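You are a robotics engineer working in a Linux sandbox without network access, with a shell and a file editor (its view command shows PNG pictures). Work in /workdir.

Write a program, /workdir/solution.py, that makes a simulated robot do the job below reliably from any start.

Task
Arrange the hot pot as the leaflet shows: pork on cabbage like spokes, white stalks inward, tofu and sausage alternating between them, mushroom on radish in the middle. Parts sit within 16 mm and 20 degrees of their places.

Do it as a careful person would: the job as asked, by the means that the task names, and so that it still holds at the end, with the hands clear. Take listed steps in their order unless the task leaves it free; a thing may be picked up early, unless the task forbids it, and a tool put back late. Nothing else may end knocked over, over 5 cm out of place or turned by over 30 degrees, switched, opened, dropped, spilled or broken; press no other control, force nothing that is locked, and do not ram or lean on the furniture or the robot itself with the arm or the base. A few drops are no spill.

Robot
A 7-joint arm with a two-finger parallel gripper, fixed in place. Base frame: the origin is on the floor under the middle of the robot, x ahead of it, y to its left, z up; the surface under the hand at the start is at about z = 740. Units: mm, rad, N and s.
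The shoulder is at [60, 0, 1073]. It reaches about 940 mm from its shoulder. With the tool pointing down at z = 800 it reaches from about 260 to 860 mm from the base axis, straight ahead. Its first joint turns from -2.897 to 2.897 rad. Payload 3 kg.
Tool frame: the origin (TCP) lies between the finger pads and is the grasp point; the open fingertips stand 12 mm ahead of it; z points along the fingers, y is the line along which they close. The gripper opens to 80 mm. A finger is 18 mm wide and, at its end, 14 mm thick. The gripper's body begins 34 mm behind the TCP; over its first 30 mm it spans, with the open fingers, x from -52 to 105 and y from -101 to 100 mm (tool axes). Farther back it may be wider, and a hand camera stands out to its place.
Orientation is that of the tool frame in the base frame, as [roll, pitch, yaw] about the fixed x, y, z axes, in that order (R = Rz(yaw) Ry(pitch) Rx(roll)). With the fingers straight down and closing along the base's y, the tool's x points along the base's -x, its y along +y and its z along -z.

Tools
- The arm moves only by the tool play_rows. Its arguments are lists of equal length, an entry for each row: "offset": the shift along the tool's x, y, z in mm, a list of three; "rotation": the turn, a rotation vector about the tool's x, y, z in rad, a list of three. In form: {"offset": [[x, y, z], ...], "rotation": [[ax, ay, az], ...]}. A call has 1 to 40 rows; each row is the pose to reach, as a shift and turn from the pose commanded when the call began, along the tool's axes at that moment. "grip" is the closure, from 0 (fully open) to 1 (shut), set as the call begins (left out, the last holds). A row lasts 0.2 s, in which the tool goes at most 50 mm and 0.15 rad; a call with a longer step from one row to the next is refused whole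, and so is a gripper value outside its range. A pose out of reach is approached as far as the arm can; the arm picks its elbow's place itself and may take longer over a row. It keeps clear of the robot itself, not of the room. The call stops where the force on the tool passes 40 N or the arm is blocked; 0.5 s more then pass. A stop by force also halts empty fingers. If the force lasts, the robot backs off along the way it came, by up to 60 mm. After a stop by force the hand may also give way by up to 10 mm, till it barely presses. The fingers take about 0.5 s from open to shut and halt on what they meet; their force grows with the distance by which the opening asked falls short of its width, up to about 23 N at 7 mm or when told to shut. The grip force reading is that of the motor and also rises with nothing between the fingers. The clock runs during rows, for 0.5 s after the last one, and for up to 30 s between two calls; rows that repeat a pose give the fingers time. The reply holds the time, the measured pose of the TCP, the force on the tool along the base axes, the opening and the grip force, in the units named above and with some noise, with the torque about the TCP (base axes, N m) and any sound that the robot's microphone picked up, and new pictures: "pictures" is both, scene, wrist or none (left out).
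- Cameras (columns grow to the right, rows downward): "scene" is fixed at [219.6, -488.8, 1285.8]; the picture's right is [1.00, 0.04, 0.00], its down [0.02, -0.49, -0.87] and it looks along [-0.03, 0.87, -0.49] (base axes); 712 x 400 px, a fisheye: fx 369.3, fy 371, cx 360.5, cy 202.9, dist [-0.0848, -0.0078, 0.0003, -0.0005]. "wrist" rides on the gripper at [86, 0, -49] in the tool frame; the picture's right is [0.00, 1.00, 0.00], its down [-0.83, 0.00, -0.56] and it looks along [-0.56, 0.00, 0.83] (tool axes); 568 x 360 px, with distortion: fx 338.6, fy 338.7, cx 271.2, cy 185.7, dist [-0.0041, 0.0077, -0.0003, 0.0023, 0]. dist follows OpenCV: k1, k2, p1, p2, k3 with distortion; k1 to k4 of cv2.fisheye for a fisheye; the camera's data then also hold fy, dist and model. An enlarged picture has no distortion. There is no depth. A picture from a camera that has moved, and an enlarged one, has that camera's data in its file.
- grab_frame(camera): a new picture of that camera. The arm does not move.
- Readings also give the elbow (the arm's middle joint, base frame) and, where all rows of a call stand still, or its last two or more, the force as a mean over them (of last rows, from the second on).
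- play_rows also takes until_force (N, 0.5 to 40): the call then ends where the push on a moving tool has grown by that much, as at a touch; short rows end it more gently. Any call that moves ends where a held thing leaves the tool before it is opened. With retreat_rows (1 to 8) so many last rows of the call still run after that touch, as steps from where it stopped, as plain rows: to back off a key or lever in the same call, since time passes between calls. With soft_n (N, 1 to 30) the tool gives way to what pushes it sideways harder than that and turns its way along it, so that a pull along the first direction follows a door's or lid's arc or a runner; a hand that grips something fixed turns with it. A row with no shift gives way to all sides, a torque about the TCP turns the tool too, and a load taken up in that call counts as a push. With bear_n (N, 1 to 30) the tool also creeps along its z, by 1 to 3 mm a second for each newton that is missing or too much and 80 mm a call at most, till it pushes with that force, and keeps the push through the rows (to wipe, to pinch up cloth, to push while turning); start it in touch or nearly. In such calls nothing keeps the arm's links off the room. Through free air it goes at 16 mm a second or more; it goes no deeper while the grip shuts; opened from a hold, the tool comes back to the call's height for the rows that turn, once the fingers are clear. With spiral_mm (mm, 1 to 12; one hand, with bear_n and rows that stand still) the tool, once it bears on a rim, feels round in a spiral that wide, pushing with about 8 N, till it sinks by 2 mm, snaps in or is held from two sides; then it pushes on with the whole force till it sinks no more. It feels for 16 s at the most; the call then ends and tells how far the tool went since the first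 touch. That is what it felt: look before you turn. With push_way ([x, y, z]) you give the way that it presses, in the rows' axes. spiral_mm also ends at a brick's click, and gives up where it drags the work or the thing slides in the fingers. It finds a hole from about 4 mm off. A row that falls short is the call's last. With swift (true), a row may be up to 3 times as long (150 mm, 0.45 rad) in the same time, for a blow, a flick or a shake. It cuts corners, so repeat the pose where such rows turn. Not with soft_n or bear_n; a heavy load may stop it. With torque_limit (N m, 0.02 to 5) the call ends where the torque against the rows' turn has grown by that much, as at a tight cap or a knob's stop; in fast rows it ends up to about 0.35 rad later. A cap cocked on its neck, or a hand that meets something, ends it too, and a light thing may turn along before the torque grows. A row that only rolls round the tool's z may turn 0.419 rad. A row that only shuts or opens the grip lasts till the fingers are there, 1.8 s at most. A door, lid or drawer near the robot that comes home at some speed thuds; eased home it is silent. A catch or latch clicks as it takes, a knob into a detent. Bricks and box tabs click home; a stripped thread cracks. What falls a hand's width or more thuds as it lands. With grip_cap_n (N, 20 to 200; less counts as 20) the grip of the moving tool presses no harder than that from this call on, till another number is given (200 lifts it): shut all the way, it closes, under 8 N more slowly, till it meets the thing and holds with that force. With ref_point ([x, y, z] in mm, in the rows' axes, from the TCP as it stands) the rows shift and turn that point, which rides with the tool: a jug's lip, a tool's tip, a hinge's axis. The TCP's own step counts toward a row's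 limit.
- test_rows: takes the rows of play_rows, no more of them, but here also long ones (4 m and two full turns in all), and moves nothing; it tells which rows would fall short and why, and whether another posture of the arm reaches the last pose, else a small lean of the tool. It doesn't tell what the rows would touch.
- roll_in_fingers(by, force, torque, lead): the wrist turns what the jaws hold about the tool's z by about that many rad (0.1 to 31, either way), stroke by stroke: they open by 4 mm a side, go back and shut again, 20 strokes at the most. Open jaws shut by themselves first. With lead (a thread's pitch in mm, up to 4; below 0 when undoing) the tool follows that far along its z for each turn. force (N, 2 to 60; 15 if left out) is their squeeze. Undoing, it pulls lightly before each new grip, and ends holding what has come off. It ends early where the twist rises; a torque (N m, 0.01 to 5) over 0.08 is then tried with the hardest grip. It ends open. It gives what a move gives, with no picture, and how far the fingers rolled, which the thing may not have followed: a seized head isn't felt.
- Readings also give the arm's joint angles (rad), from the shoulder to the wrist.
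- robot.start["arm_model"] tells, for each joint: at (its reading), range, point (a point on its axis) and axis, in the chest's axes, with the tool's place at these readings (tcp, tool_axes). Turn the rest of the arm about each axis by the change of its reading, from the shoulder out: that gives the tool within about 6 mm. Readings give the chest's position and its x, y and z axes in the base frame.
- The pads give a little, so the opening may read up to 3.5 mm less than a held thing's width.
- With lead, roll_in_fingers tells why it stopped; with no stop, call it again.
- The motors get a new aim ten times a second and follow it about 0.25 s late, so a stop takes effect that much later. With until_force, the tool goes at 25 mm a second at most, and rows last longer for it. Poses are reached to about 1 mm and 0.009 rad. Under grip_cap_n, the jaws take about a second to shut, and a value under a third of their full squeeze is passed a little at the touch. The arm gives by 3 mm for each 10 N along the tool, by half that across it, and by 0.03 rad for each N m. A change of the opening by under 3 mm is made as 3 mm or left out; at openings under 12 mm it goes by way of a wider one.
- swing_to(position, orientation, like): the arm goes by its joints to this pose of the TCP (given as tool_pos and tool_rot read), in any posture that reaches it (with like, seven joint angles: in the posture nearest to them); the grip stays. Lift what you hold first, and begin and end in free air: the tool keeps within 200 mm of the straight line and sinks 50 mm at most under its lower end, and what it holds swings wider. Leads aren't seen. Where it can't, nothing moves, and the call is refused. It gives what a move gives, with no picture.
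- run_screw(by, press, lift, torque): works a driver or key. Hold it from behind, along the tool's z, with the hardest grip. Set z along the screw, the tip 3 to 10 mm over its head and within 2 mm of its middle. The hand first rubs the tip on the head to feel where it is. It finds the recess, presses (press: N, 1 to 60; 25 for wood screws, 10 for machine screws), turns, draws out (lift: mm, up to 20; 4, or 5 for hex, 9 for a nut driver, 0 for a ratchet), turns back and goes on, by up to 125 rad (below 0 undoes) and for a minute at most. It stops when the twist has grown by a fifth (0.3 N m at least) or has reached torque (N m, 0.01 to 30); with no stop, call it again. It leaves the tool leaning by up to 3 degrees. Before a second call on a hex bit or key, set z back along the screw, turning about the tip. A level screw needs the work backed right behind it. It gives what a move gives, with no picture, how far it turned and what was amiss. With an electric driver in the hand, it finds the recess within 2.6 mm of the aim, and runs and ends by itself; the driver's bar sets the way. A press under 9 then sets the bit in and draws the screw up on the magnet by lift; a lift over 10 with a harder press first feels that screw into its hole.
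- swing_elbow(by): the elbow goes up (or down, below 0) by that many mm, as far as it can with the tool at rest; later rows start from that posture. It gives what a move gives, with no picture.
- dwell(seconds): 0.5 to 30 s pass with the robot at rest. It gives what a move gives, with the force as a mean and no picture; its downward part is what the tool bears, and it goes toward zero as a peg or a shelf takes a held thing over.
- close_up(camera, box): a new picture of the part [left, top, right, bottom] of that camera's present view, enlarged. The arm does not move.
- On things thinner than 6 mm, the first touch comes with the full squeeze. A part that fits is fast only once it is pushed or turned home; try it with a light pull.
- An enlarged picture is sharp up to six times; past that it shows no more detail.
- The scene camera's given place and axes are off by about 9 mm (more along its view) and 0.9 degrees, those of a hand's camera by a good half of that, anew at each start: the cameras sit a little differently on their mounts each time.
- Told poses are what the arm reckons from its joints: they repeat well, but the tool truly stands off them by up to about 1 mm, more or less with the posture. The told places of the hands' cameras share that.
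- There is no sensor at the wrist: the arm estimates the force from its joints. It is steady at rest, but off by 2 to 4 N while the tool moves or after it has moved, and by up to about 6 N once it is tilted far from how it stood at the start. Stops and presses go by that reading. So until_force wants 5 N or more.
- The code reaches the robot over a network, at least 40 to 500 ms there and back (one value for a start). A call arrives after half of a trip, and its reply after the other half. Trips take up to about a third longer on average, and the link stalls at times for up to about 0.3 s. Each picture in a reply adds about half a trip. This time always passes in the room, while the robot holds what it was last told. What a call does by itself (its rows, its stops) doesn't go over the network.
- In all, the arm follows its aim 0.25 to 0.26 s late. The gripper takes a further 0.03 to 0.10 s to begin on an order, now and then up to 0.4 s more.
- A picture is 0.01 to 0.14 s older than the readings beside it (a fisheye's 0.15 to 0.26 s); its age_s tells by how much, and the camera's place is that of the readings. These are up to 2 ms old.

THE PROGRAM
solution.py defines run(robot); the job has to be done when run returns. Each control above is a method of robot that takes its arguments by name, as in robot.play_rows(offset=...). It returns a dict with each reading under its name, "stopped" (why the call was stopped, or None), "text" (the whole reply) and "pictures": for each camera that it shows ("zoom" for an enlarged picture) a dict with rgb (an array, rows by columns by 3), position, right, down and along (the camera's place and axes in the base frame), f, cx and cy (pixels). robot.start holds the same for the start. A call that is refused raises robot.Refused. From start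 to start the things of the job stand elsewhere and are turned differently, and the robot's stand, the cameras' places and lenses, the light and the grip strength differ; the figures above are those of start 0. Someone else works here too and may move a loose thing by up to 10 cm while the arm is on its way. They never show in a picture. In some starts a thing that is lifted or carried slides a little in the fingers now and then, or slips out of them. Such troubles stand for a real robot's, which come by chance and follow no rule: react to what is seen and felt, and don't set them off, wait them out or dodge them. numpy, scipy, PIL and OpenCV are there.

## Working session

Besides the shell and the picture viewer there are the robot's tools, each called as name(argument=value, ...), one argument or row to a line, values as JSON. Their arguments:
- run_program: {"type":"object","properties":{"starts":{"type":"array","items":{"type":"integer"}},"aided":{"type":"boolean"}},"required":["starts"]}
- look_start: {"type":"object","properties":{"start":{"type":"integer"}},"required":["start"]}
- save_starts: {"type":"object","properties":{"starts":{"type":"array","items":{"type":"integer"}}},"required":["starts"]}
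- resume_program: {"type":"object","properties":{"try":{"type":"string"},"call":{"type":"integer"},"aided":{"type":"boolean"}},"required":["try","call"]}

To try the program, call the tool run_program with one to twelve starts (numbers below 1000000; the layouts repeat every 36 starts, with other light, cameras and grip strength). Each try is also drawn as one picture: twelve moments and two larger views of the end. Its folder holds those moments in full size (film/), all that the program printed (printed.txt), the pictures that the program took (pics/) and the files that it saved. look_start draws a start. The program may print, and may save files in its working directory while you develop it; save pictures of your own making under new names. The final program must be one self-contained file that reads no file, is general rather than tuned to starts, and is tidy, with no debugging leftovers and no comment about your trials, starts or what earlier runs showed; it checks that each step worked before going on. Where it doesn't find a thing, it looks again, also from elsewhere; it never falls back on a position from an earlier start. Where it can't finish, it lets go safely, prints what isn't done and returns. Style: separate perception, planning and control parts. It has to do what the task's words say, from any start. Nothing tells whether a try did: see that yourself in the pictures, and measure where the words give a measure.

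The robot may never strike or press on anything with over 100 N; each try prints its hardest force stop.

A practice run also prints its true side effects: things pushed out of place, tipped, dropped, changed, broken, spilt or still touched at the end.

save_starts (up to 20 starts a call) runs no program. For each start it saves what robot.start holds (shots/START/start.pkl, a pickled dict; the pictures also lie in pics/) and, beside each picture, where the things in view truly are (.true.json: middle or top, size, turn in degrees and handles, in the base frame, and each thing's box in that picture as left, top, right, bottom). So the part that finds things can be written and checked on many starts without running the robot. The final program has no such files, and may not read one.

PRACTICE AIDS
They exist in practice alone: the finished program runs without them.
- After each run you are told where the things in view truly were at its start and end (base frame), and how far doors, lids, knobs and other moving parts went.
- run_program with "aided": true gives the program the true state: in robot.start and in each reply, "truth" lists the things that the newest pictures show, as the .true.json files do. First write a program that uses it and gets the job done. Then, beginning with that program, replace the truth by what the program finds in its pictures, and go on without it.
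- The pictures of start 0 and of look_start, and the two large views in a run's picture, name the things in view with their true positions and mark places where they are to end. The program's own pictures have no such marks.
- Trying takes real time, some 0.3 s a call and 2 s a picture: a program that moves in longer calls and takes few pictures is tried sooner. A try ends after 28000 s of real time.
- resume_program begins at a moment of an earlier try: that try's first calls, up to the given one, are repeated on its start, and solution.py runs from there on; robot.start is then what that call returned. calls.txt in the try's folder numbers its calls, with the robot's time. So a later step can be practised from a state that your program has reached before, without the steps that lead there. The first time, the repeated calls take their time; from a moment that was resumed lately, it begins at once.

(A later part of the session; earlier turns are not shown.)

run_program(
  starts=[1,3],
  aided=true,
)

```text
start 1: the program ran to its end; ended at 1650 s after 1271 calls; force stops 0; side effects: none; picture: runs/011_start1/film.png
truly, at the start (base frame, mm): shallow pot middle [421.0, 356.0, 765.0], turned -45.0 degrees; cabbage stack middle [32.0, 549.0, 758.0], turned 163.0 degrees; pork slice middle [493.0, 65.0, 758.0], turned 21.0 degrees; tofu cube middle [606.0, 214.0, 764.0], turned 9.0 degrees; cabbage stack middle [134.0, 537.0, 760.0], turned 43.0 degrees; pork slice middle [558.0, 5.0, 758.0], turned 87.0 degrees; tofu cube middle [681.0, 153.0, 764.0], turned -38.0 degrees; cabbage stack middle [134.0, 623.0, 760.0], turned 46.0 degrees; pork slice middle [628.0, -91.0, 754.0], turned 7.0 degrees; tofu cube middle [802.0, 90.0,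 759.0], turned 64.0 degrees; cabbage stack middle [149.0, 743.0, 757.0], turned 173.0 degrees; pork slice middle [698.0, 91.0, 758.0], turned 42.0 degrees; blood sausage slice middle [806.0, 226.0, 750.0], turned 98.0 degrees; cabbage stack middle [243.0, 571.0, 760.0], turned 112.0 degrees; pork slice middle [637.0, 100.0, 758.0], turned 52.0 degrees; blood sausage slice middle [711.0, 265.0, 756.0], turned 136.0 degrees
truly, at the end (base frame, mm): shallow pot middle [421.0, 356.0, 765.0], turned -45.0 degrees; cabbage stack middle [339.0, 332.0, 754.0], turned -166.0 degrees; pork slice middle [480.0, 297.0, 768.0], turned -47.0 degrees; tofu cube middle [518.0, 330.0, 758.0], turned 75.0 degrees; cabbage stack middle [505.0, 378.0, 754.0], turned 16.0 degrees; pork slice middle [363.0, 416.0, 768.0], turned 134.0 degrees; tofu cube middle [394.0, 452.0, 758.0], turned 105.0 degrees; cabbage stack middle [444.0, 439.0, 754.0], turned 75.0 degrees; pork slice middle [602.0, 83.0, 758.0], turned -2.0 degrees; tofu cube middle [347.0, 276.0, 758.0], turned 134.0 degrees; cabbage stack middle [397.0, 275.0, 754.0], turned -104.0 degrees; pork slice middle [445.0, 436.0, 768.0], turned 74.0 degrees; blood sausage slice middle [491.0, 426.0, 756.0], turned 127.0 degrees; cabbage stack middle [481.0, 294.0, 754.0], turned -44.0 degrees; pork slice middle [501.0, 376.0, 768.0], turned 14.0 degrees; blood sausage slice middle [444.0, 259.0, 756.0], turned -6.0 degrees
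Trying again: the sausage did not come along.
Trying again: the arm did not get there (stopped in row 1: the held thing left the tool; the commanded pose is now the measured one).
Trying again: the tofu did not come along.
Trying again: the mushroom did not come along.
Trying again: the pork did not come along.
Trying again: the pork did not come along.
Trying again: the pork did not come along.
Trying again: the arm did not get there (stopped in row 1: the held thing left the tool; the commanded pose is now the measured one).
Trying again: the pork did not come along.
Trying again: the arm did not get there (stopped in row 1: the held thing left the tool; the commanded pose is now the measured one).
Trying again: the sausage did not come along.
Trying again: the arm did not get there (stopped in row 2: the held thing left the tool; the commanded pose is now the measured one).
Not done: pork at 300 degrees.

start 3: the program ran to its end; ended at 1355 s after 788 calls; force stops 0; side effects: none; picture: runs/011_start3/film.png
truly, at the start (base frame, mm): shallow pot middle [452.0, -89.0, 765.0], turned -90.0 degrees; cabbage stack middle [321.0, 362.0, 760.0], turned 20.0 degrees; pork slice middle [276.0, -327.0, 754.0], turned -51.0 degrees; tofu cube middle [292.0, -571.0, 756.0], turned 85.0 degrees; cabbage stack middle [345.0, 260.0, 760.0], turned -27.0 degrees; pork slice middle [298.0, -423.0, 758.0], turned 52.0 degrees; tofu cube middle [510.0, -401.0, 764.0], turned -171.0 degrees; cabbage stack middle [329.0, 176.0, 760.0], turned -6.0 degrees; pork slice middle [392.0, -526.0, 758.0], turned -137.0 degrees; tofu cube middle [565.0, -556.0, 759.0], turned 163.0 degrees; cabbage stack middle [436.0, 353.0, 760.0], turned -47.0 degrees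; pork slice middle [430.0, -348.0, 758.0], turned 1.0 degrees; blood sausage slice middle [650.0, -457.0, 750.0], turned -103.0 degrees; cabbage stack middle [443.0, 244.0, 760.0], turned -4.0 degrees; pork slice middle [426.0, -411.0, 758.0], turned -7.0 degrees; blood sausage slice middle [626.0, -517.0, 750.0], turned 149.0 degrees
truly, at the end (base frame, mm): shallow pot middle [452.0, -89.0, 765.0], turned -90.0 degrees; cabbage stack middle [452.0, -3.0, 754.0], turned 91.0 degrees; pork slice middle [524.0, -51.0, 768.0], turned 27.0 degrees; tofu cube middle [352.0, -89.0, 758.0], turned 89.0 degrees; cabbage stack middle [526.0, -48.0, 754.0], turned 29.0 degrees; pork slice middle [521.0, -133.0, 768.0], turned -32.0 degrees; tofu cube middle [501.0, -179.0, 758.0], turned -151.0 degrees; cabbage stack middle [451.0, -176.0, 754.0], turned -90.0 degrees; pork slice middle [385.0, -51.0, 768.0], turned 148.0 degrees; tofu cube middle [506.0, 3.0, 758.0], turned 148.0 degrees; cabbage stack middle [377.0, -132.0, 754.0], turned -149.0 degrees; pork slice middle [451.0, -8.0, 768.0], turned 87.0 degrees; blood sausage slice middle [550.0, -91.0, 756.0], turned 17.0 degrees; cabbage stack middle [525.0, -135.0, 754.0], turned -27.0 degrees; pork slice middle [452.0, -175.0, 768.0], turned -92.0 degrees; blood sausage slice middle [402.0, -4.0, 756.0], turned -156.0 degrees
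Trying again: the fingers met something at the cabbage.
Trying again: the cabbage did not come along.
Trying again: the mushroom did not come along.
Trying again: the arm did not get there (stopped in row 1: the held thing left the tool; the commanded pose is now the measured one).
Trying again: the pork slipped out.
Trying again: the pork did not come along.
Trying again: the arm did not get there (stopped in row 1: the held thing left the tool; the commanded pose is now the measured one).
Trying again: the arm did not get there (stopped in row 1: the held thing left the tool; the commanded pose is now the measured one).
The hot pot is arranged.
```

```bash
cd /workdir; ls runs/011_start3 | head -20; du -sh runs/011_*; cut -c1-210 runs/011_start3/log.txt | head -150
```

```text
calls.txt
film
film.png
log.pkl
log.txt
pics
printed.txt
solution.py
134M	runs/011_start1
94M	runs/011_start3
  45.5 bearings [ 2.1  1.3 -1.9] [-0.4 -0.1  0.2] [450.8 -90.5] -90.3 cab(437,350,760 y-48 t0 q0.99) cab(321,360,760 y19 t0 q0.96) cab(445,243,760 y-3 t0 q0.96) cab(456,142,760 y-15 t0 q0.93) cab(331,174,760 y-
  45.5 FILL radish in the middle try 0 call 24 cpu 18
  45.5   elbow [0.387, -0.415, 0.257, 2.386, 0.309, 1.438, 0.564]
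  73.4   look [11, 12] *rad(624,237,749 y-157 t0 q0.98)d2
  73.4   move g [0. 0. 6.] op 72 lean 0/0 tw -1.8/-0.0 to [450.8 -90.5 756. ] r 612
  81.8   confirm 13 [0.3 0.2 0. ]
  86.9   feel short 0.8 [-0.4 -0.3 -0.4] F [-0.6, 1.6, -0.3] grip 72.0 0.1 q3 -0.0
  88.4   fingers 54.0 -> 54.9 2.5N
  98.5   feel short 0.4 [-0.1 -0.1 -0.4] F [0.0, 2.0, -0.7] grip 54.9 2.6 q3 0.0
  99.9   fingers 62.5 -> 62.8 0.1N
 108.7   look [15, 16] *rad(450,-91,755 y65 t0 q1.09)d1
 108.7 FILL cabbage at 0 degrees try 0 call 50 cpu 21
 117.2   look [17, 18] *cab(454,142,760 y-18 t0 q1.00)d2
 117.2   move g [-9.6  0.   8.7] op 58 lean 15/14 tw -1.5/-2.0 to [ 450.5 -177.5  755.8] r 411
 124.4   confirm 19 [0.2 0.5 0. ]
 124.4   STOPPED stopped in row 14: the force on the tool changed by as much as was asked; the commanded pose now lies on the row's line, as far along as the tool got [0.3, 1.7, -1.1]
 129.4   feel short 4.6 [-3.1 -2.2 -2.4] F [0.3, 1.7, -1.1] grip 58.0 0.0 q3 0.1
 129.4 SETBACK take the fingers met something at the cabbage
 131.3 FILL cabbage at 0 degrees try 1 call 62 cpu 24
 140.5   look [20, 21] *cab(329,174,760 y-8 t0 q1.06)d2
 140.5   test_rows no: row 6, 7, 8 (row 6: joint 7 at its end (1 is at the shoulder); short by 15.0 mm and 0.733 rad; another posture of the arm reaches the last pose)
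 140.5   test_rows no: row 7, 8, 9 (row 7: joint 7 at its end (1 is at the shoulder); short by 13.0 mm and 0.838 rad; another posture of the arm reaches the last pose)
 140.5   move g [0. 0. 7.] op 58 lean 0/0 tw 1.6/1.2 to [ 450.3 -177.5  755. ] r 320
 147.4   confirm 22 [ 0.4 -0.1  0. ]
 152.2   feel short 0.5 [-0.1 -0.5  0. ] F [0.1, 1.7, -0.2] grip 58.0 0.0 q3 -0.0
 153.5   fingers 36.5 -> 38.2 3.7N
 163.8   feel short 0.7 [0.6 0.2 0. ] F [-1.4, 0.9, -0.2] grip 38.2 4.0 q3 -0.2
 165.1   fingers 48.5 -> 48.2 0.1N
 169.0   elbow [0.007, -0.002, -0.501, 2.627, -0.087, 0.503, -1.679]
 175.0   look [24, 25] *cab(450,-178,754 y-91 t0 q1.01)d2
 175.0 FILL cabbage at 60 degrees try 0 call 91 cpu 28
 186.3   look [26, 27] *cab(443,243,760 y-8 t0 q0.90)d1
 186.3   move g [0. 0. 7.] op 58 lean 0/0 tw -1.5/-1.0 to [ 525.9 -134.4  755. ] r 453
 195.6   confirm 28 [ 0.2 -0.3  0. ]
 200.3   feel short 0.6 [ 0.5 -0.1  0. ] F [-0.8, 2.2, -0.5] grip 58.0 0.1 q3 -0.1
 201.7   fingers 36.5 -> 38.0 5.8N
 212.3   feel short 1.0 [-0.6 -0.3 -0.7] F [-1.4, 1.5, -0.6] grip 38.0 6.2 q3 -0.2
 214.4   fingers 48.5 -> 49.0 0.0N
 222.9   look [30, 31] *cab(525,-136,754 y-28 t0 q1.05)d1
 222.9 FILL cabbage at 120 degrees try 0 call 116 cpu 32
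 233.8   look [32, 33] *cab(344,258,760 y-28 t0 q1.04)d1
 233.8   move g [0. 0. 7.] op 58 lean 0/0 tw -2.0/-0.2 to [526.4 -47.4 755. ] r 384
 239.7   confirm 34 [-0.3  0.8  0. ]
 244.4   feel short 0.8 [-0.2 -0.6 -0.2] F [-0.3, 1.2, -0.5] grip 58.0 0.1 q3 0.2
 245.7   fingers 36.5 -> 38.2 3.5N
 256.9   feel short 0.6 [ 0.1 -0.4 -0.2] F [-1.2, 1.6, -1.2] grip 38.2 4.4 q3 0.1
 258.2   fingers 48.5 -> 48.2 0.0N
 266.9   look [36, 37] *cab(526,-49,754 y28 t0 q0.99)d2
 266.9 FILL cabbage at 180 degrees try 0 call 141 cpu 35
 272.3   elbow [0.12, 0.262, 0.576, 2.299, -0.325, 0.623, -1.883]
 278.3   look [38, 39] *cab(436,350,760 y-48 t0 q1.05)d1
 278.3   move g [-9.  0.  7.] op 58 lean 0/0 tw 0.8/-2.3 to [451.3  -4.1 755. ] r 514
 283.8   confirm 40 [-0.2 -0.   0. ]
 288.4   feel short 1.0 [-0.7 -0.2 -0.4] F [-0.3, 1.5, -1.1] grip 58.0 0.1 q3 0.4
 289.8   fingers 36.5 -> 37.1 3.4N
 291.6   test_rows no: row 5, 6, 7 (row 5: joint 7 at its end (1 is at the shoulder); short by 8.0 mm and 0.681 rad; another posture of the arm reaches the last pose)
 291.6   test_rows no: row 5, 6, 7 (row 5: joint 7 at its end (1 is at the shoulder); short by 7.0 mm and 0.942 rad; another posture of the arm reaches the last pose)
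 291.6 SETBACK lay the cabbage did not come along
 293.9   fingers 48.5 -> 48.1 0.0N
 295.1 FILL cabbage at 180 degrees try 1 call 159 cpu 37
 295.1   elbow [0.536, 0.328, 0.215, 2.347, -0.143, 0.48, -1.445]
 304.2   look [41, 42] *cab(320,361,760 y19 t0 q1.03)d1
 304.2   move g [0. 0. 7.] op 58 lean 0/0 tw -1.4/0.8 to [451.3  -3.5 755. ] r 445
 308.7   confirm 43 [0.2 0.3 0. ]
 313.3   feel short 0.4 [0.3 0.1 0. ] F [-0.8, 1.4, -0.6] grip 58.0 0.1 q3 0.2
 314.7   fingers 36.5 -> 37.8 4.6N
 325.5   feel short 0.7 [-0.1  0.6 -0.4] F [-0.8, 0.9, -0.5] grip 37.8 5.4 q3 0.0
 327.6   fingers 48.5 -> 48.8 0.1N
 336.4   look [45, 46] *cab(450,-3,754 y91 t0 q1.03)d1
 336.4 FILL cabbage at 240 degrees try 0 call 185 cpu 40
 344.9   look [47, 48] *cab(454,142,760 y-17 t0 q1.01)d5
 344.9   move g [-9.6  0.   8.7] op 58 lean 15/14 tw -1.4/2.0 to [375.9 -46.4 755.8] r 411
 353.3   confirm 49 [0.2 0.4 0. ]
 358.2   feel short 2.0 [0.5 0.1 1.8] F [-1.2, 0.7, -0.8] grip 57.8 0.2 q3 0.1
 360.4   fingers 36.5 -> 36.9 0.3N
 361.9   fingers 57.5 -> 58.0 0.1N
 363.5   fingers 35.0 -> 35.8 2.0N
 377.7   feel short 0.7 [ 0.4  0.1 -0.1] F [-1.4, 1.7, 1.9] grip 35.8 3.4 q3 0.3
 379.1   fingers 48.5 -> 48.8 0.0N
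 381.0   elbow [-0.649, -0.003, 0.475, 2.798, 0.159, 0.583, -2.936]
 385.1   elbow [-0.63, -0.284, 0.503, 2.923, 0.237, 0.445, -2.555]
 391.8   look [51, 52] *cab(376,-47,754 y151 t0 q1.08)d2
 391.8 FILL cabbage at 300 degrees try 0 call 215 cpu 43
 391.8   elbow [-0.909, -0.293, 0.873, 2.782, 0.145, 0.829, -0.518]
 398.9   elbow [-0.557, -0.014, 1.278, 2.374, -0.01, 0.815, -0.522]
 404.9   look [53, 54] *cab(435,348,760 y-47 t0 q1.08)d68
 404.9   move g [0. 0. 7.] op 58 lean 0/0 tw 0.8/0.1 to [ 375.2 -133.5  755. ] r 512
 410.1   confirm 55 [-0.2 -0.1  0. ]
 415.0   feel short 1.4 [1.  0.1 1. ] F [-1.7, 1.0, -1.0] grip 57.8 0.0 q3 0.7
 417.1   fingers 36.5 -> 38.3 4.8N
 427.9   feel short 0.8 [-0.5  0.2 -0.4] F [-0.6, 1.2, -1.4] grip 38.3 5.3 q3 0.1
 429.3   fingers 48.5 -> 48.4 0.0N
 431.2   elbow [-1.077, -0.035, 0.7, 2.904, 0.063, 0.265, -0.96]
 434.5   elbow [-0.663, -0.288, 0.223, 2.939, 0.047, 0.506, -1.115]
 440.9   look [57, 58] *cab(375,-133,754 y-150 t0 q0.94)d1
 440.9 FILL sausage at 90 degrees try 0 call 244 cpu 47
 451.5   look [59, 60] *sau(649,-458,750 y-91 t0 q0.82)d1
 451.5   move g [-0.3  0.2  9.5] op 48 lean 8/9 tw -0.7/1.0 to [548.9 -91.  757.3] r 746
 458.5   confirm 61 [0.2 0.2 0. ]
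 463.6   feel short 1.4 [ 0.   0.9 -0.9] F [-0.7, 0.4, -1.6] grip 48.1 0.0 q3 -0.5
 465.5   fingers 31.5 -> 32.9 4.2N
 477.2   feel short 1.1 [-0.5 -0.8  0.2] F [-0.1, 2.0, -0.8] grip 32.9 4.0 q3 0.0
 478.6   fingers 38.9 -> 38.9 0.1N
 487.3   look [63, 64] *sau(549,-91,756 y28 t0 q0.93)d2
 487.3 FILL sausage at 210 degrees try 0 call 269 cpu 51
 497.2   look [65, 66] *sau(625,-518,750 y64 t0 q0.81)d0
 497.2   move g [-0.3  0.   9.5] op 48 lean 8/10 tw -0.5/-0.3 to [402.2  -5.2 757.5] r 766
 505.5   confirm 67 [0.1 0.1 0. ]
 510.5   feel short 0.6 [0.5 0.  0.1] F [-1.0, 1.2, 0.1] grip 48.1 0.1 q3 -0.2
 512.3   fingers 31.5 -> 32.8 3.7N
 522.9   feel short 0.6 [0.3 0.2 0.2] F [-1.4, 1.2, 0.1] grip 32.8 4.1 q3 0.2
 524.2   fingers 38.9 -> 38.9 0.0N
 533.5   look [69, 70] *sau(401,-5,756 y122 t0 q0.82)d2
 533.5 FILL sausage at 330 degrees try 0 call 294 cpu 56
 543.7   look [71, 72] *sau(615,-369,755 y-96 t89 q0.73)d2
 543.7   no move sau(615,-369,755 y-96 t89 q0.73) play 7.5 0.2
 543.7 FILL sausage at 330 degrees try 1 call 300 cpu 58
 543.7   elbow [-0.328, 0.529, -0.307, 1.834, 0.175, 0.843, -0.714]
 554.8   look [73, 74] *sau(614,-369,755 y-95 t89 q0.74)d0
 554.8   no move sau(614,-369,755 y-95 t89 q0.74) play 7.5 0.2
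 554.8   move ASIDE g [ 0.1 -2.2  3.4] op 48 lean 29/38 tw -0.3/0.5 to [532.6 196.9 768.3] r 669
 563.5   confirm 75 [-0.2  0.1 -0. ]
 568.4   feel short 1.0 [0.7 0.4 0.2] F [-0.5, 1.0, -1.1] grip 48.1 0.1 q3 -0.3
 570.0   fingers 31.5 -> 31.1 5.8N
 581.5   feel short 1.0 [ 0.7 -0.7  0.3] F [0.0, 1.1, 0.1] grip 31.1 5.4 q3 0.5
 582.7   fingers 38.9 -> 39.2 0.1N
 584.5   elbow [-0.258, 0.4, 0.531, 2.339, 0.951, 0.569, -2.278]
 593.4   look [77, 78] *sau(532,193,762 y-35 t0 q0.70)d8
 593.4 FILL sausage at 330 degrees try 2 call 327 cpu 61
 600.9   look [79, 80] *sau(532,193,762 y-35 t0 q0.70)d0
 600.9   move g [0.  0.3 9.5] op 48 lean 8/9 tw -1.8/-0.8 to [ 401.1 -175.1  757.4] r 510
 610.0   confirm 81 [0.1 0.2 0. ]
 614.6   feel short 0.8 [-0.3 -0.7 -0.1] F [0.2, 1.5, 0.1] grip 47.5 0.1 q3 -0.1
 616.1   fingers 31.5 -> 32.9 3.7N
 626.0   feel short 0.8 [ 0.7  0.4 -0.1] F [0.2, 1.4, -0.6] grip 32.8 4.1 q3 -0.4
 627.4   fingers 38.9 -> 38.9 0.1N
 629.2   elbow [0.009, 0.072, -0.469, 2.751, -0.375, 0.367, 0.417]
 633.1   elbow [0.019, -0.236, -0.557, 2.841, -0.244, 0.555, 0.005]
 639.1   look [83, 84] *sau(401,-177,756 y-30 t0 q0.96)d2
 639.1 FILL tofu at 30 degrees try 0 call 354 cpu 67
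 639.1   elbow [0.208, -0.166, -0.799, 2.754, -0.344, 0.518, -1.543]
 646.1   elbow [-0.44, 0.419, -0.349, 2.005, 0.145, 0.74, -1.81]
 652.7   look [85, 86] *tof(509,-402,764 y8 t0 q1.08)d1
 652.7   move g [ 0.   0.3 10.5] op 47 lean 8/9 tw 0.1/0.1 to [ 498.6 -177.6  759.3] r 602
 658.9   confirm 87 [0.  0.1 0. ]
 663.3   feel short 0.8 [-0.1 -0.5 -0.5] F [0.0, 1.5, -1.2] grip 47.0 0.1 q3 -0.3
 664.7   fingers 30.5 -> 32.6 7.9N
 673.8   feel short 1.2 [ 0.8 -0.8 -0.4] F [-0.1, 0.0, -1.0] grip 32.6 8.5 q3 -0.2
 675.2   fingers 37.7 -> 37.6 0.2N
 678.9   elbow [0.063, 0.045, -0.482, 2.545, -0.014, 0.583, -0.723]
```

View /workdir/runs/011_start3/film.png

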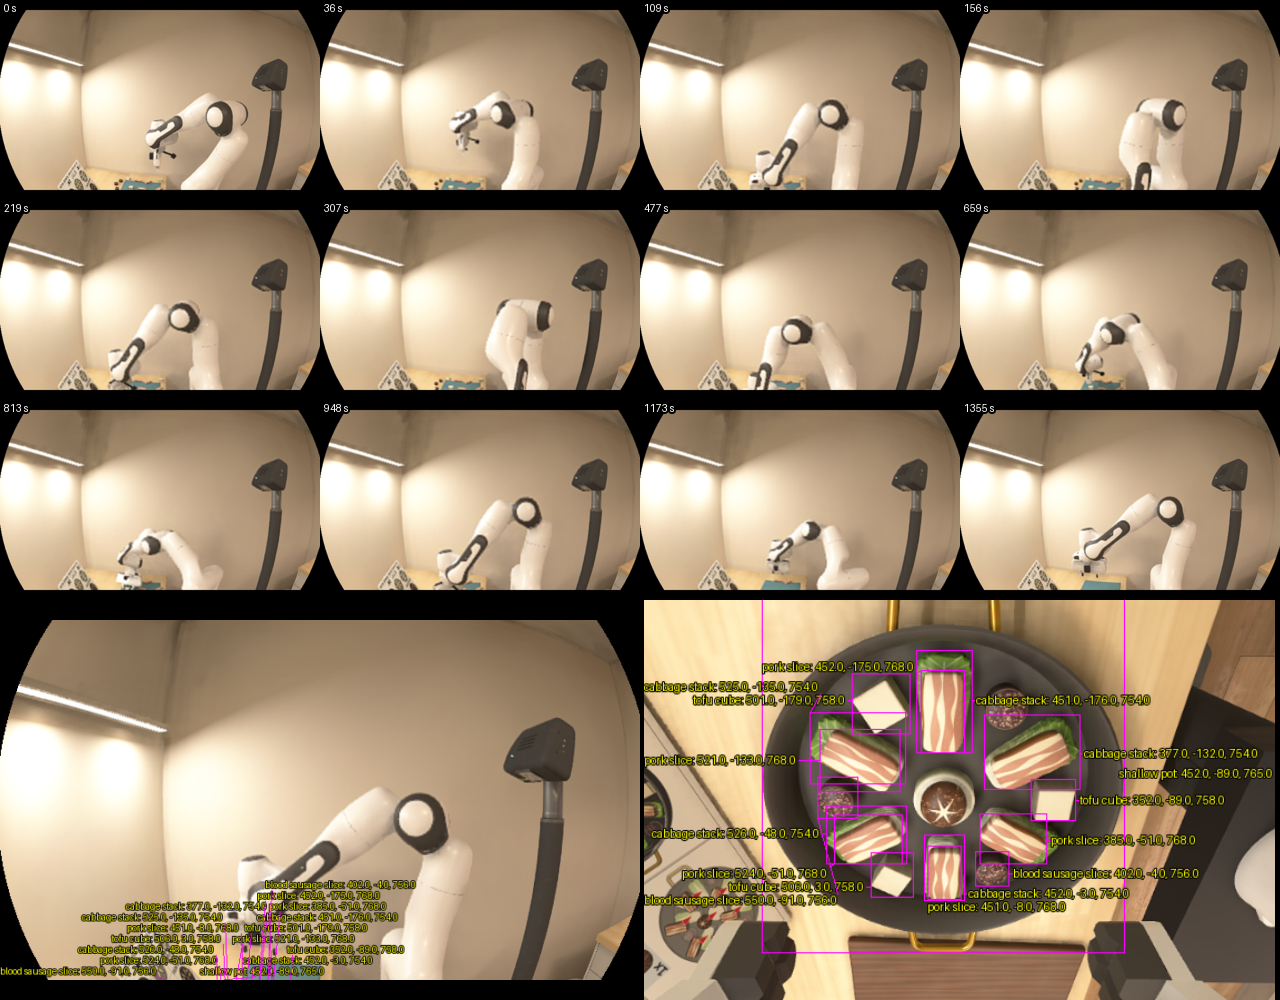

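```bash
cd /workdir; tail -n +151 runs/011_start3/log.txt | grep -v -e elbow -e confirm| sed 's/the commanded pose.*//; s/(1 is at the shoulder)//; s/; another posture.*//' | cut -c1-170 | sed -n '18,130p'; df -h /workdir | tail -1
```

```text
 771.3   feel short 0.7 [0.2 0.1 0.5] F [-0.5, 0.9, -0.6] grip 47.0 0.1 q3 -0.4
 772.7   fingers 30.5 -> 31.5 4.2N
 781.7   feel short 1.1 [-0.4 -0.9  0.1] F [-0.7, 2.5, -1.3] grip 31.5 4.7 q3 -0.4
 783.1   fingers 37.7 -> 37.4 0.1N
 793.5   look [103, 104] *tof(529,-364,768 y174 t90 q1.09)d2
 793.5 FILL tofu at 270 degrees try 2 call 444 cpu 83
 801.4   look [105, 106] *tof(528,-364,768 y174 t89 q1.11)d0
 801.4   no move tof(528,-364,768 y174 t89 q1.11) play 7.5 0.2
 801.4   move ASIDE g [-0.  -5.8  2.6] op 47 lean 44/27 tw -1.8/-0.6 to [ 528.4 -410.7  769.3] r 594
 812.9   feel short 0.9 [-0.6  0.3 -0.1] F [-0.7, 0.5, 1.7] grip 47.0 0.0 q3 -0.1
 814.3   fingers 30.5 -> 31.7 5.0N
 825.3   feel short 0.7 [ 0.6 -0.1 -0.3] F [-0.6, 0.6, -0.7] grip 31.7 5.1 q3 0.3
 826.7   fingers 37.7 -> 37.6 0.1N
 835.9   look [109, 110] *tof(526,-410,764 y-30 t0 q0.88)d6
 835.9 FILL tofu at 270 degrees try 3 call 469 cpu 87
 843.5   look [111, 112] *tof(525,-410,764 y151 t0 q1.00)d0
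 843.5   move g [-0.  -0.3 10.5] op 47 lean 8/9 tw -0.6/-2.1 to [351.7 -89.7 759.4] r 620
 852.3   feel short 0.5 [-0.3  0.4 -0.1] F [0.6, 1.2, -1.5] grip 47.0 0.0 q3 -0.4
 853.5   fingers 30.5 -> 32.6 7.4N
 863.1   feel short 1.0 [0.8 0.4 0.2] F [-1.0, 1.3, -1.0] grip 32.6 7.8 q3 -0.4
 864.3   fingers 37.7 -> 37.4 0.1N
 879.3   look [115, 116] *tof(352,-90,758 y88 t0 q0.92)d2
 879.3 FILL mushroom in the middle try 0 call 497 cpu 90
 892.8   look [117, 118] *mus(527,328,761 y179 t0 q0.60)d2
 892.8   move g [0.  0.  5.8] op 60 lean 0/0 tw 1.7/-1.6 to [450.8 -90.5 774.2] r 571
 905.5   feel short 0.4 [ 0.1  0.1 -0.3] F [0.7, 1.3, -0.3] grip 59.9 0.0 q3 0.3
 905.5   STOPPED stopped in row 1: the held thing left the tool; 
 907.1   fingers 41.5 -> 40.3 1.9N
 908.8   test_rows no: row 5, 6, 7 (row 5: joint 7 at its end ; short by 16.0 mm and 1.396 rad
 908.8   test_rows no: row 5, 6, 7, 8 (row 5: joint 7 at its end ; short by 0.0 mm and 1.902 rad
 908.8 SETBACK lay the mushroom did not come along
 911.1   fingers 50.5 -> 50.4 0.1N
 912.3 FILL mushroom in the middle try 1 call 515 cpu 92
 920.6   look [120, 121] *mus(527,327,761 y43 t0 q0.65)d68
 920.6   move g [0.  0.  5.8] op 60 lean 0/0 tw -0.7/-1.6 to [450.8 -90.5 774.2] r 570
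 930.9   feel short 0.4 [ 0.2 -0.3 -0.1] F [-0.1, 0.4, -0.3] grip 59.9 0.2 q3 0.2
 932.4   fingers 41.5 -> 40.3 4.0N
 942.4   feel short 0.6 [-0.4  0.4  0. ] F [0.2, 1.1, 0.0] grip 40.3 3.7 q3 -0.1
 943.8   fingers 50.5 -> 50.4 0.0N
 952.7   look [124, 125] *mus(451,-92,773 y53 t0 q0.53)d3
 952.7 FILL pork at 0 degrees try 0 call 541 cpu 97
 966.0   look [126, 127] *por(429,-349,758 y1 t0 q0.96)d0
 966.0   move g [-0. -2.  9.] op 77 lean 0/1 tw 1.6/-0.4 to [ 450.3 -174.4  769.3] r 509
 981.2   feel short 0.3 [ 0.  -0.1 -0.2] F [-0.1, 1.3, -1.5] grip 77.0 0.1 q3 -0.2
 982.6   fingers 56.5 -> 56.5 1.9N
 982.6   STOPPED stopped in row 1: the held thing left the tool; 
 983.7 SETBACK follow the arm did not get there (stopped in row 1: the held thing left the tool; 
 984.9   fingers 67.9 -> 67.5 0.0N
 986.5 FILL pork at 0 degrees try 1 call 559 cpu 100
 993.5   look [129, 130] *por(425,-412,758 y-6 t0 q0.84)d0 ~por(428,-349,758 y1 t0 q0.84)d13
 993.5   move g [-0. -2.  9.] op 77 lean 0/1 tw 1.5/-0.4 to [ 450.1 -174.4  769.3] r 552
1005.9   feel short 0.8 [-0.4 -0.4  0.4] F [-0.4, 1.8, 0.8] grip 76.5 0.0 q3 -0.2
1007.4   fingers 56.5 -> 57.1 1.7N
1017.1   feel short 0.8 [ 0.4  0.2 -0.3] F [-1.1, 1.4, -0.3] grip 57.1 1.1 q3 -0.4
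1018.5   fingers 67.9 -> 68.0 0.2N
1029.3   look [133, 134] *por(451,-175,768 y-92 t0 q0.81)d2
1029.3 FILL pork at 60 degrees try 0 call 586 cpu 105
1043.0   look [135, 136] *por(297,-424,758 y54 t0 q0.95)d1
1043.0   move g [-18.   0.   9.] op 46 lean 0/0 tw 1.2/-1.0 to [ 518.9 -131.1  769. ] r 493
1054.5   feel short 0.5 [-0.1 -0.3  0.2] F [-1.5, 0.9, -0.3] grip 46.1 0.1 q3 -0.4
1054.5   STOPPED stopped in row 1: the held thing left the tool; 
1055.9   fingers 30.5 -> 30.2 0.9N
1065.8   feel short 0.9 [ 0.  -0.4  0.5] F [-0.6, 0.8, 1.0] grip 30.6 1.8 q3 -0.5
1067.2   fingers 37.1 -> 37.4 0.0N
1078.3   look [139, 140] *por(520,-133,768 y-31 t0 q0.85)d2
1078.3 FILL pork at 120 degrees try 0 call 615 cpu 109
1091.0   look [141, 142] *por(275,-328,753 y-49 t16 q0.77)d1
1091.0   test_rows no: row 7, 8 (row 7: joint 7 at its end ; short by 22.0 mm and 1.03 rad
1091.0   test_rows no: row 8, 9 (row 8: joint 7 at its end ; short by 15.0 mm and 1.082 rad
1091.0   test_rows no: row 7, 8 (row 7: joint 7 at its end ; short by 23.0 mm and 1.082 rad
1091.0   test_rows no: row 8, 9 (row 8: joint 7 at its end ; short by 16.0 mm and 1.117 rad
1091.0   test_rows no: row 7, 8 (row 7: joint 7 at its end ; short by 22.0 mm and 1.082 rad
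1091.0   test_rows no: row 8, 9 (row 8: joint 7 at its end ; short by 15.0 mm and 1.117 rad
1091.0   move g [ 9.6  0.  10.7] op 46 lean 11/10 tw -0.6/-0.2 to [524.2 -49.7 772.1] r 399
1105.6   feel short 1.1 [-0.9  0.4  0.3] F [-0.6, 0.6, 0.6] grip 46.1 0.0 q3 -0.5
1105.6   STOPPED stopped in row 1: the held thing left the tool; 
1107.1   fingers 30.5 -> 30.2 1.1N
1113.0 SETBACK lay the pork slipped out
1115.1   fingers 37.1 -> 37.3 0.0N
1116.2 FILL pork at 120 degrees try 1 call 644 cpu 111
1123.3   look [145, 146] *por(522,-52,768 y29 t0 q0.85)d56
1123.3 FILL pork at 180 degrees try 0 call 650 cpu 114
1137.2   look [147, 148] *por(391,-526,758 y-137 t0 q0.86)d1
1137.2   move g [-9.  0.  9.] op 46 lean 0/3 tw -2.2/0.8 to [450.3 -10.4 770.2] r 620
1149.3   feel short 1.0 [ 0.  -0.8 -0.6] F [-0.1, 0.6, -0.7] grip 46.1 0.1 q3 -0.6
1150.7   fingers 30.5 -> 30.8 2.8N
1152.4   test_rows no: row 5, 6, 7 (row 5: joint 7 at its end ; short by 31.0 mm and 2.059 rad
1152.4   test_rows no: row 6, 7, 8 (row 6: joint 7 at its end ; short by 8.0 mm and 2.112 rad
1152.4 SETBACK lay the pork did not come along
1154.6   fingers 37.1 -> 36.7 0.0N
1155.8 FILL pork at 180 degrees try 1 call 668 cpu 116
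1166.7   look [150, 151] ~por(390,-525,758 y-140 t0 q0.97)d68 *por(477,-537,758 y170 t0 q0.83)d0
1166.7   move g [0. 4. 9.] op 77 lean 0/0 tw 1.5/-0.8 to [451.3  -7.3 769.1] r 683
1177.3   feel short 0.9 [ 0.4 -0.7 -0.3] F [-0.9, -0.2, -0.4] grip 77.0 0.0 q3 0.4
1178.7   fingers 56.5 -> 56.5 1.8N
1178.7   STOPPED stopped in row 1: the held thing left the tool; 
1179.8 SETBACK follow the arm did not get there (stopped in row 1: the held thing left the tool; 
1181.1   fingers 67.9 -> 67.5 0.0N
1182.7 FILL pork at 180 degrees try 2 call 684 cpu 118
1191.2   look [153, 154] *por(428,-348,758 y2 t0 q0.87)d0
1191.2   move g [0. 0. 9.] op 77 lean 0/0 tw -1.6/-0.8 to [451.2  -7.3 769.1] r 507
1202.7   feel short 0.7 [-0.1  0.7  0.1] F [-0.3, 0.1, 0.3] grip 76.5 0.1 q3 0.2
1204.0   fingers 56.5 -> 57.1 1.5N
1209.8   STOPPED stopped in row 12: the force on the tool changed by as much as was asked; 
1214.2   feel short 2.2 [ 0.6 -0.1  2. ] F [0.5, 1.5, -0.2] grip 57.1 1.7 q3 0.4
1215.3   fingers 67.9 -> 68.0 0.0N
1226.4   look [157, 158] *por(450,-9,768 y88 t0 q0.91)d4
1226.4 FILL pork at 240 degrees try 0 call 712 cpu 122
1237.5   look [159, 160] *por(390,-525,758 y-139 t0 q0.83)d0 ~por(474,-555,752 y179 t20 q0.74)d26
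1237.5   move g [-18.   0.   9.] op 46 lean 0/0 tw 0.9/-1.1 to [383.5 -50.1 769.1] r 618
1249.6   feel short 0.6 [-0.2 -0.1 -0.6] F [0.2, 0.7, 0.0] grip 46.1 0.0 q3 -0.1
1249.6   STOPPED stopped in row 1: the held thing left the tool; 
1251.1   fingers 30.5 -> 30.2 1.2N
/dev/vda        252G  2.3G   79G   3% /
```

```bash
cd /workdir; grep -B5 SETBACK runs/011_start1/log.txt | grep -v -e elbow -e confirm| sed 's/the commanded pose.*//; s/(1 is at the shoulder)//; s/; another posture.*//' | cut -c1-150 | head -70; grep -e SEARCH -e END -e 'no move' runs/011_start1/log.txt | cut -c1-120; grep -c 'test_rows no' runs/011_start*/log.txt
```

```text
 459.9   move g [ 0.6 -0.4 11.1] op 48 lean 9/17 tw 2.3/-1.0 to [444.3 259.8 757.4] r 704
 474.4   feel short 1.3 [-0.2  1.3 -0. ] F [1.0, 0.8, -1.9] grip 47.9 0.0 q3 -0.0
 475.6   fingers 31.5 -> 32.5 6.5N
 475.6   STOPPED stopped in row 4: the held thing left the tool; 
 476.9 SETBACK lay the sausage did not come along
--
 484.8   move g [-0.2 -0.6 14.2] op 48 lean 11/14 tw 2.1/-1.1 to [445.4 259.8 757.9] r 706
 497.9   feel short 0.7 [-0.6 -0.  -0.2] F [0.3, 2.4, -0.9] grip 47.9 0.1 q3 -0.0
 498.7   fingers 31.5 -> 30.5 30.7N
 498.7   STOPPED stopped in row 1: the held thing left the tool; 
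 499.1 SETBACK follow the arm did not get there (stopped in row 1: the held thing left the tool; 
--
 577.0   move g [ 0.   0.3 10.5] op 47 lean 8/9 tw -0.1/1.7 to [394.5 451.5 759.4] r 638
 584.3   feel short 0.6 [-0.3  0.1 -0.4] F [0.9, 1.3, -2.3] grip 46.8 0.1 q3 -0.4
 585.3   fingers 30.5 -> 32.5 9.3N
 585.3   STOPPED stopped in row 4: the held thing left the tool; 
 586.8 SETBACK lay the tofu did not come along
--
 687.5   feel short 0.7 [ 0.4 -0.2 -0.2] F [0.3, 2.0, -0.3] grip 59.9 0.1 q3 2.6
 688.7   fingers 41.5 -> 40.6 4.2N
 690.1   test_rows no: row 5, 6, 7, 8 (row 5: joint 3, 7 at its end ; short by 29.0 mm and 2.758 rad
 690.1   test_rows no: row 5, 6, 7, 8 (row 5: joint 3, 7 at its end ; short by 2.0 mm and 2.932 rad
 690.1 SETBACK lay the mushroom did not come along
--
 905.5   feel short 0.7 [ 0.4 -0.4 -0.5] F [2.1, 2.5, -0.2] grip 77.0 0.0 q3 2.2
 905.5   STOPPED stopped in row 1: the held thing left the tool; 
 907.1   fingers 56.5 -> 56.6 1.7N
 908.5   test_rows no: row 6, 7 (row 6: joint 7 at its end ; short by 30.0 mm and 2.042 rad
 908.5   test_rows no: row 6, 7 (row 6: joint 7 at its end ; short by 15.0 mm and 2.059 rad
 908.5 SETBACK lay the pork did not come along
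--
 928.9   feel short 1.1 [ 0.   1.  -0.1] F [0.6, 0.3, -0.9] grip 46.5 0.0 q3 2.3
 929.9   fingers 30.5 -> 30.8 0.9N
 931.3   test_rows no: row 6, 7, 8 (row 6: joint 7 at its end ; short by 14.0 mm and 1.187 rad
 931.3   test_rows no: row 6, 7, 8 (row 6: joint 7 at its end ; short by 5.0 mm and 1.274 rad
 931.3 SETBACK lay the pork did not come along
--
 950.4   feel short 0.4 [ 0.   0.1 -0. ] F [0.7, 1.0, -0.3] grip 46.5 0.0 q3 2.3
 951.8   fingers 30.5 -> 30.8 1.2N
 953.1   test_rows no: row 6, 7, 8 (row 6: joint 2, 7 at its end ; short by 17.0 mm and 1.204 rad
 953.1   test_rows no: row 7, 8, 9, 10 (row 7: joint 2, 7 at its end ; short by 16.0 mm and 1.187 rad
 953.1 SETBACK lay the pork did not come along
--
 967.1   move g [-0. -4.  9.] op 77 lean 0/0 tw -2.5/0.2 to [338.6 334.2 769.1] r 580
 978.7   feel short 1.2 [ 0.2 -0.9  0.8] F [0.9, 2.0, -1.6] grip 77.0 0.1 q3 2.2
 979.7   fingers 56.5 -> 56.3 2.1N
 979.7   STOPPED stopped in row 1: the held thing left the tool; 
 980.3 SETBACK follow the arm did not get there (stopped in row 1: the held thing left the tool; 
--
 999.5   feel short 0.5 [0.4 0.1 0.2] F [0.7, 2.1, -2.0] grip 45.9 0.1 q3 2.4
1000.5   fingers 30.5 -> 30.2 1.5N
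1001.9   test_rows no: row 6, 7, 8 (row 6: joint 2, 7 at its end ; short by 18.0 mm and 1.187 rad
1001.9   test_rows no: row 6, 7, 8 (row 6: joint 2, 7 at its end ; short by 8.0 mm and 1.292 rad
1001.9 SETBACK lay the pork did not come along
--
1164.3   move ASIDE g [0. 0. 9.] op 77 lean 0/0 tw 0.5/0.8 to [633.2 -18.6 759. ] r 585
1177.8   feel short 0.7 [-0.3 -0.6  0.1] F [1.0, 1.2, -0.7] grip 77.0 0.1 q3 2.3
1178.9   fingers 56.5 -> 56.6 1.7N
1178.9   STOPPED stopped in row 1: the held thing left the tool; 
1179.7 SETBACK follow the arm did not get there (stopped in row 1: the held thing left the tool; 
--
1240.7   feel short 0.6 [ 0.3  0.4 -0.2] F [1.1, 2.4, -0.4] grip 47.9 0.0 q3 2.4
1240.7   STOPPED stopped in row 1: the held thing left the tool; 
1241.9   fingers 31.5 -> 29.7 28.6N
1243.3   test_rows no: row 6, 7, 8 (row 6: joint 7 at its end ; short by 5.0 mm and 1.1 rad
1243.3   test_rows no: row 6, 7, 8 (row 6: joint 7 at its end ; short by 8.0 mm and 1.187 rad
1243.3 SETBACK lay the sausage did not come along
--
1519.6   feel short 1.0 [-0.4  0.9  0. ] F [0.2, 1.6, -1.1] grip 45.9 0.1 q3 2.4
1519.6   STOPPED stopped in row 1: the held thing left the tool; 
  35.9 SEARCH ['pork']
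 340.9   no move cab(145,743,758 y173 t15 q1.09) play 7.5 0.2
1012.0   no move por(728,2,755 y-50 t17 q0.82) play 7.5 0.2
1164.3   no move por(637,-100,746 y-24 t0 q0.71) play 7.5 0.2
1368.8   no move por(636,-99,746 y-24 t0 q0.77) play 7.5 0.2
1407.9   no move por(633,-18,758 y2 t0 q0.83) play 7.5 0.2
1443.5   no move por(599,15,758 y-1 t0 q0.84) play 7.5 0.2
1476.1   no move por(600,60,758 y-2 t0 q0.82) play 7.5 0.2
1510.1   no move por(599,15,758 y-2 t0 q0.84) play 7.5 0.2
1614.2   no move por(600,39,758 y-2 t0 q0.90) play 7.5 0.2
1649.8 END cpu 280 cab(395,276,756 y-106 t8 q1.04) cab(358,417,754 y134 t0 q0.86) cab(442,440,754 y75 t0 q0.84) cab(479,
runs/011_start1/log.txt:52
runs/011_start3/log.txt:14
```

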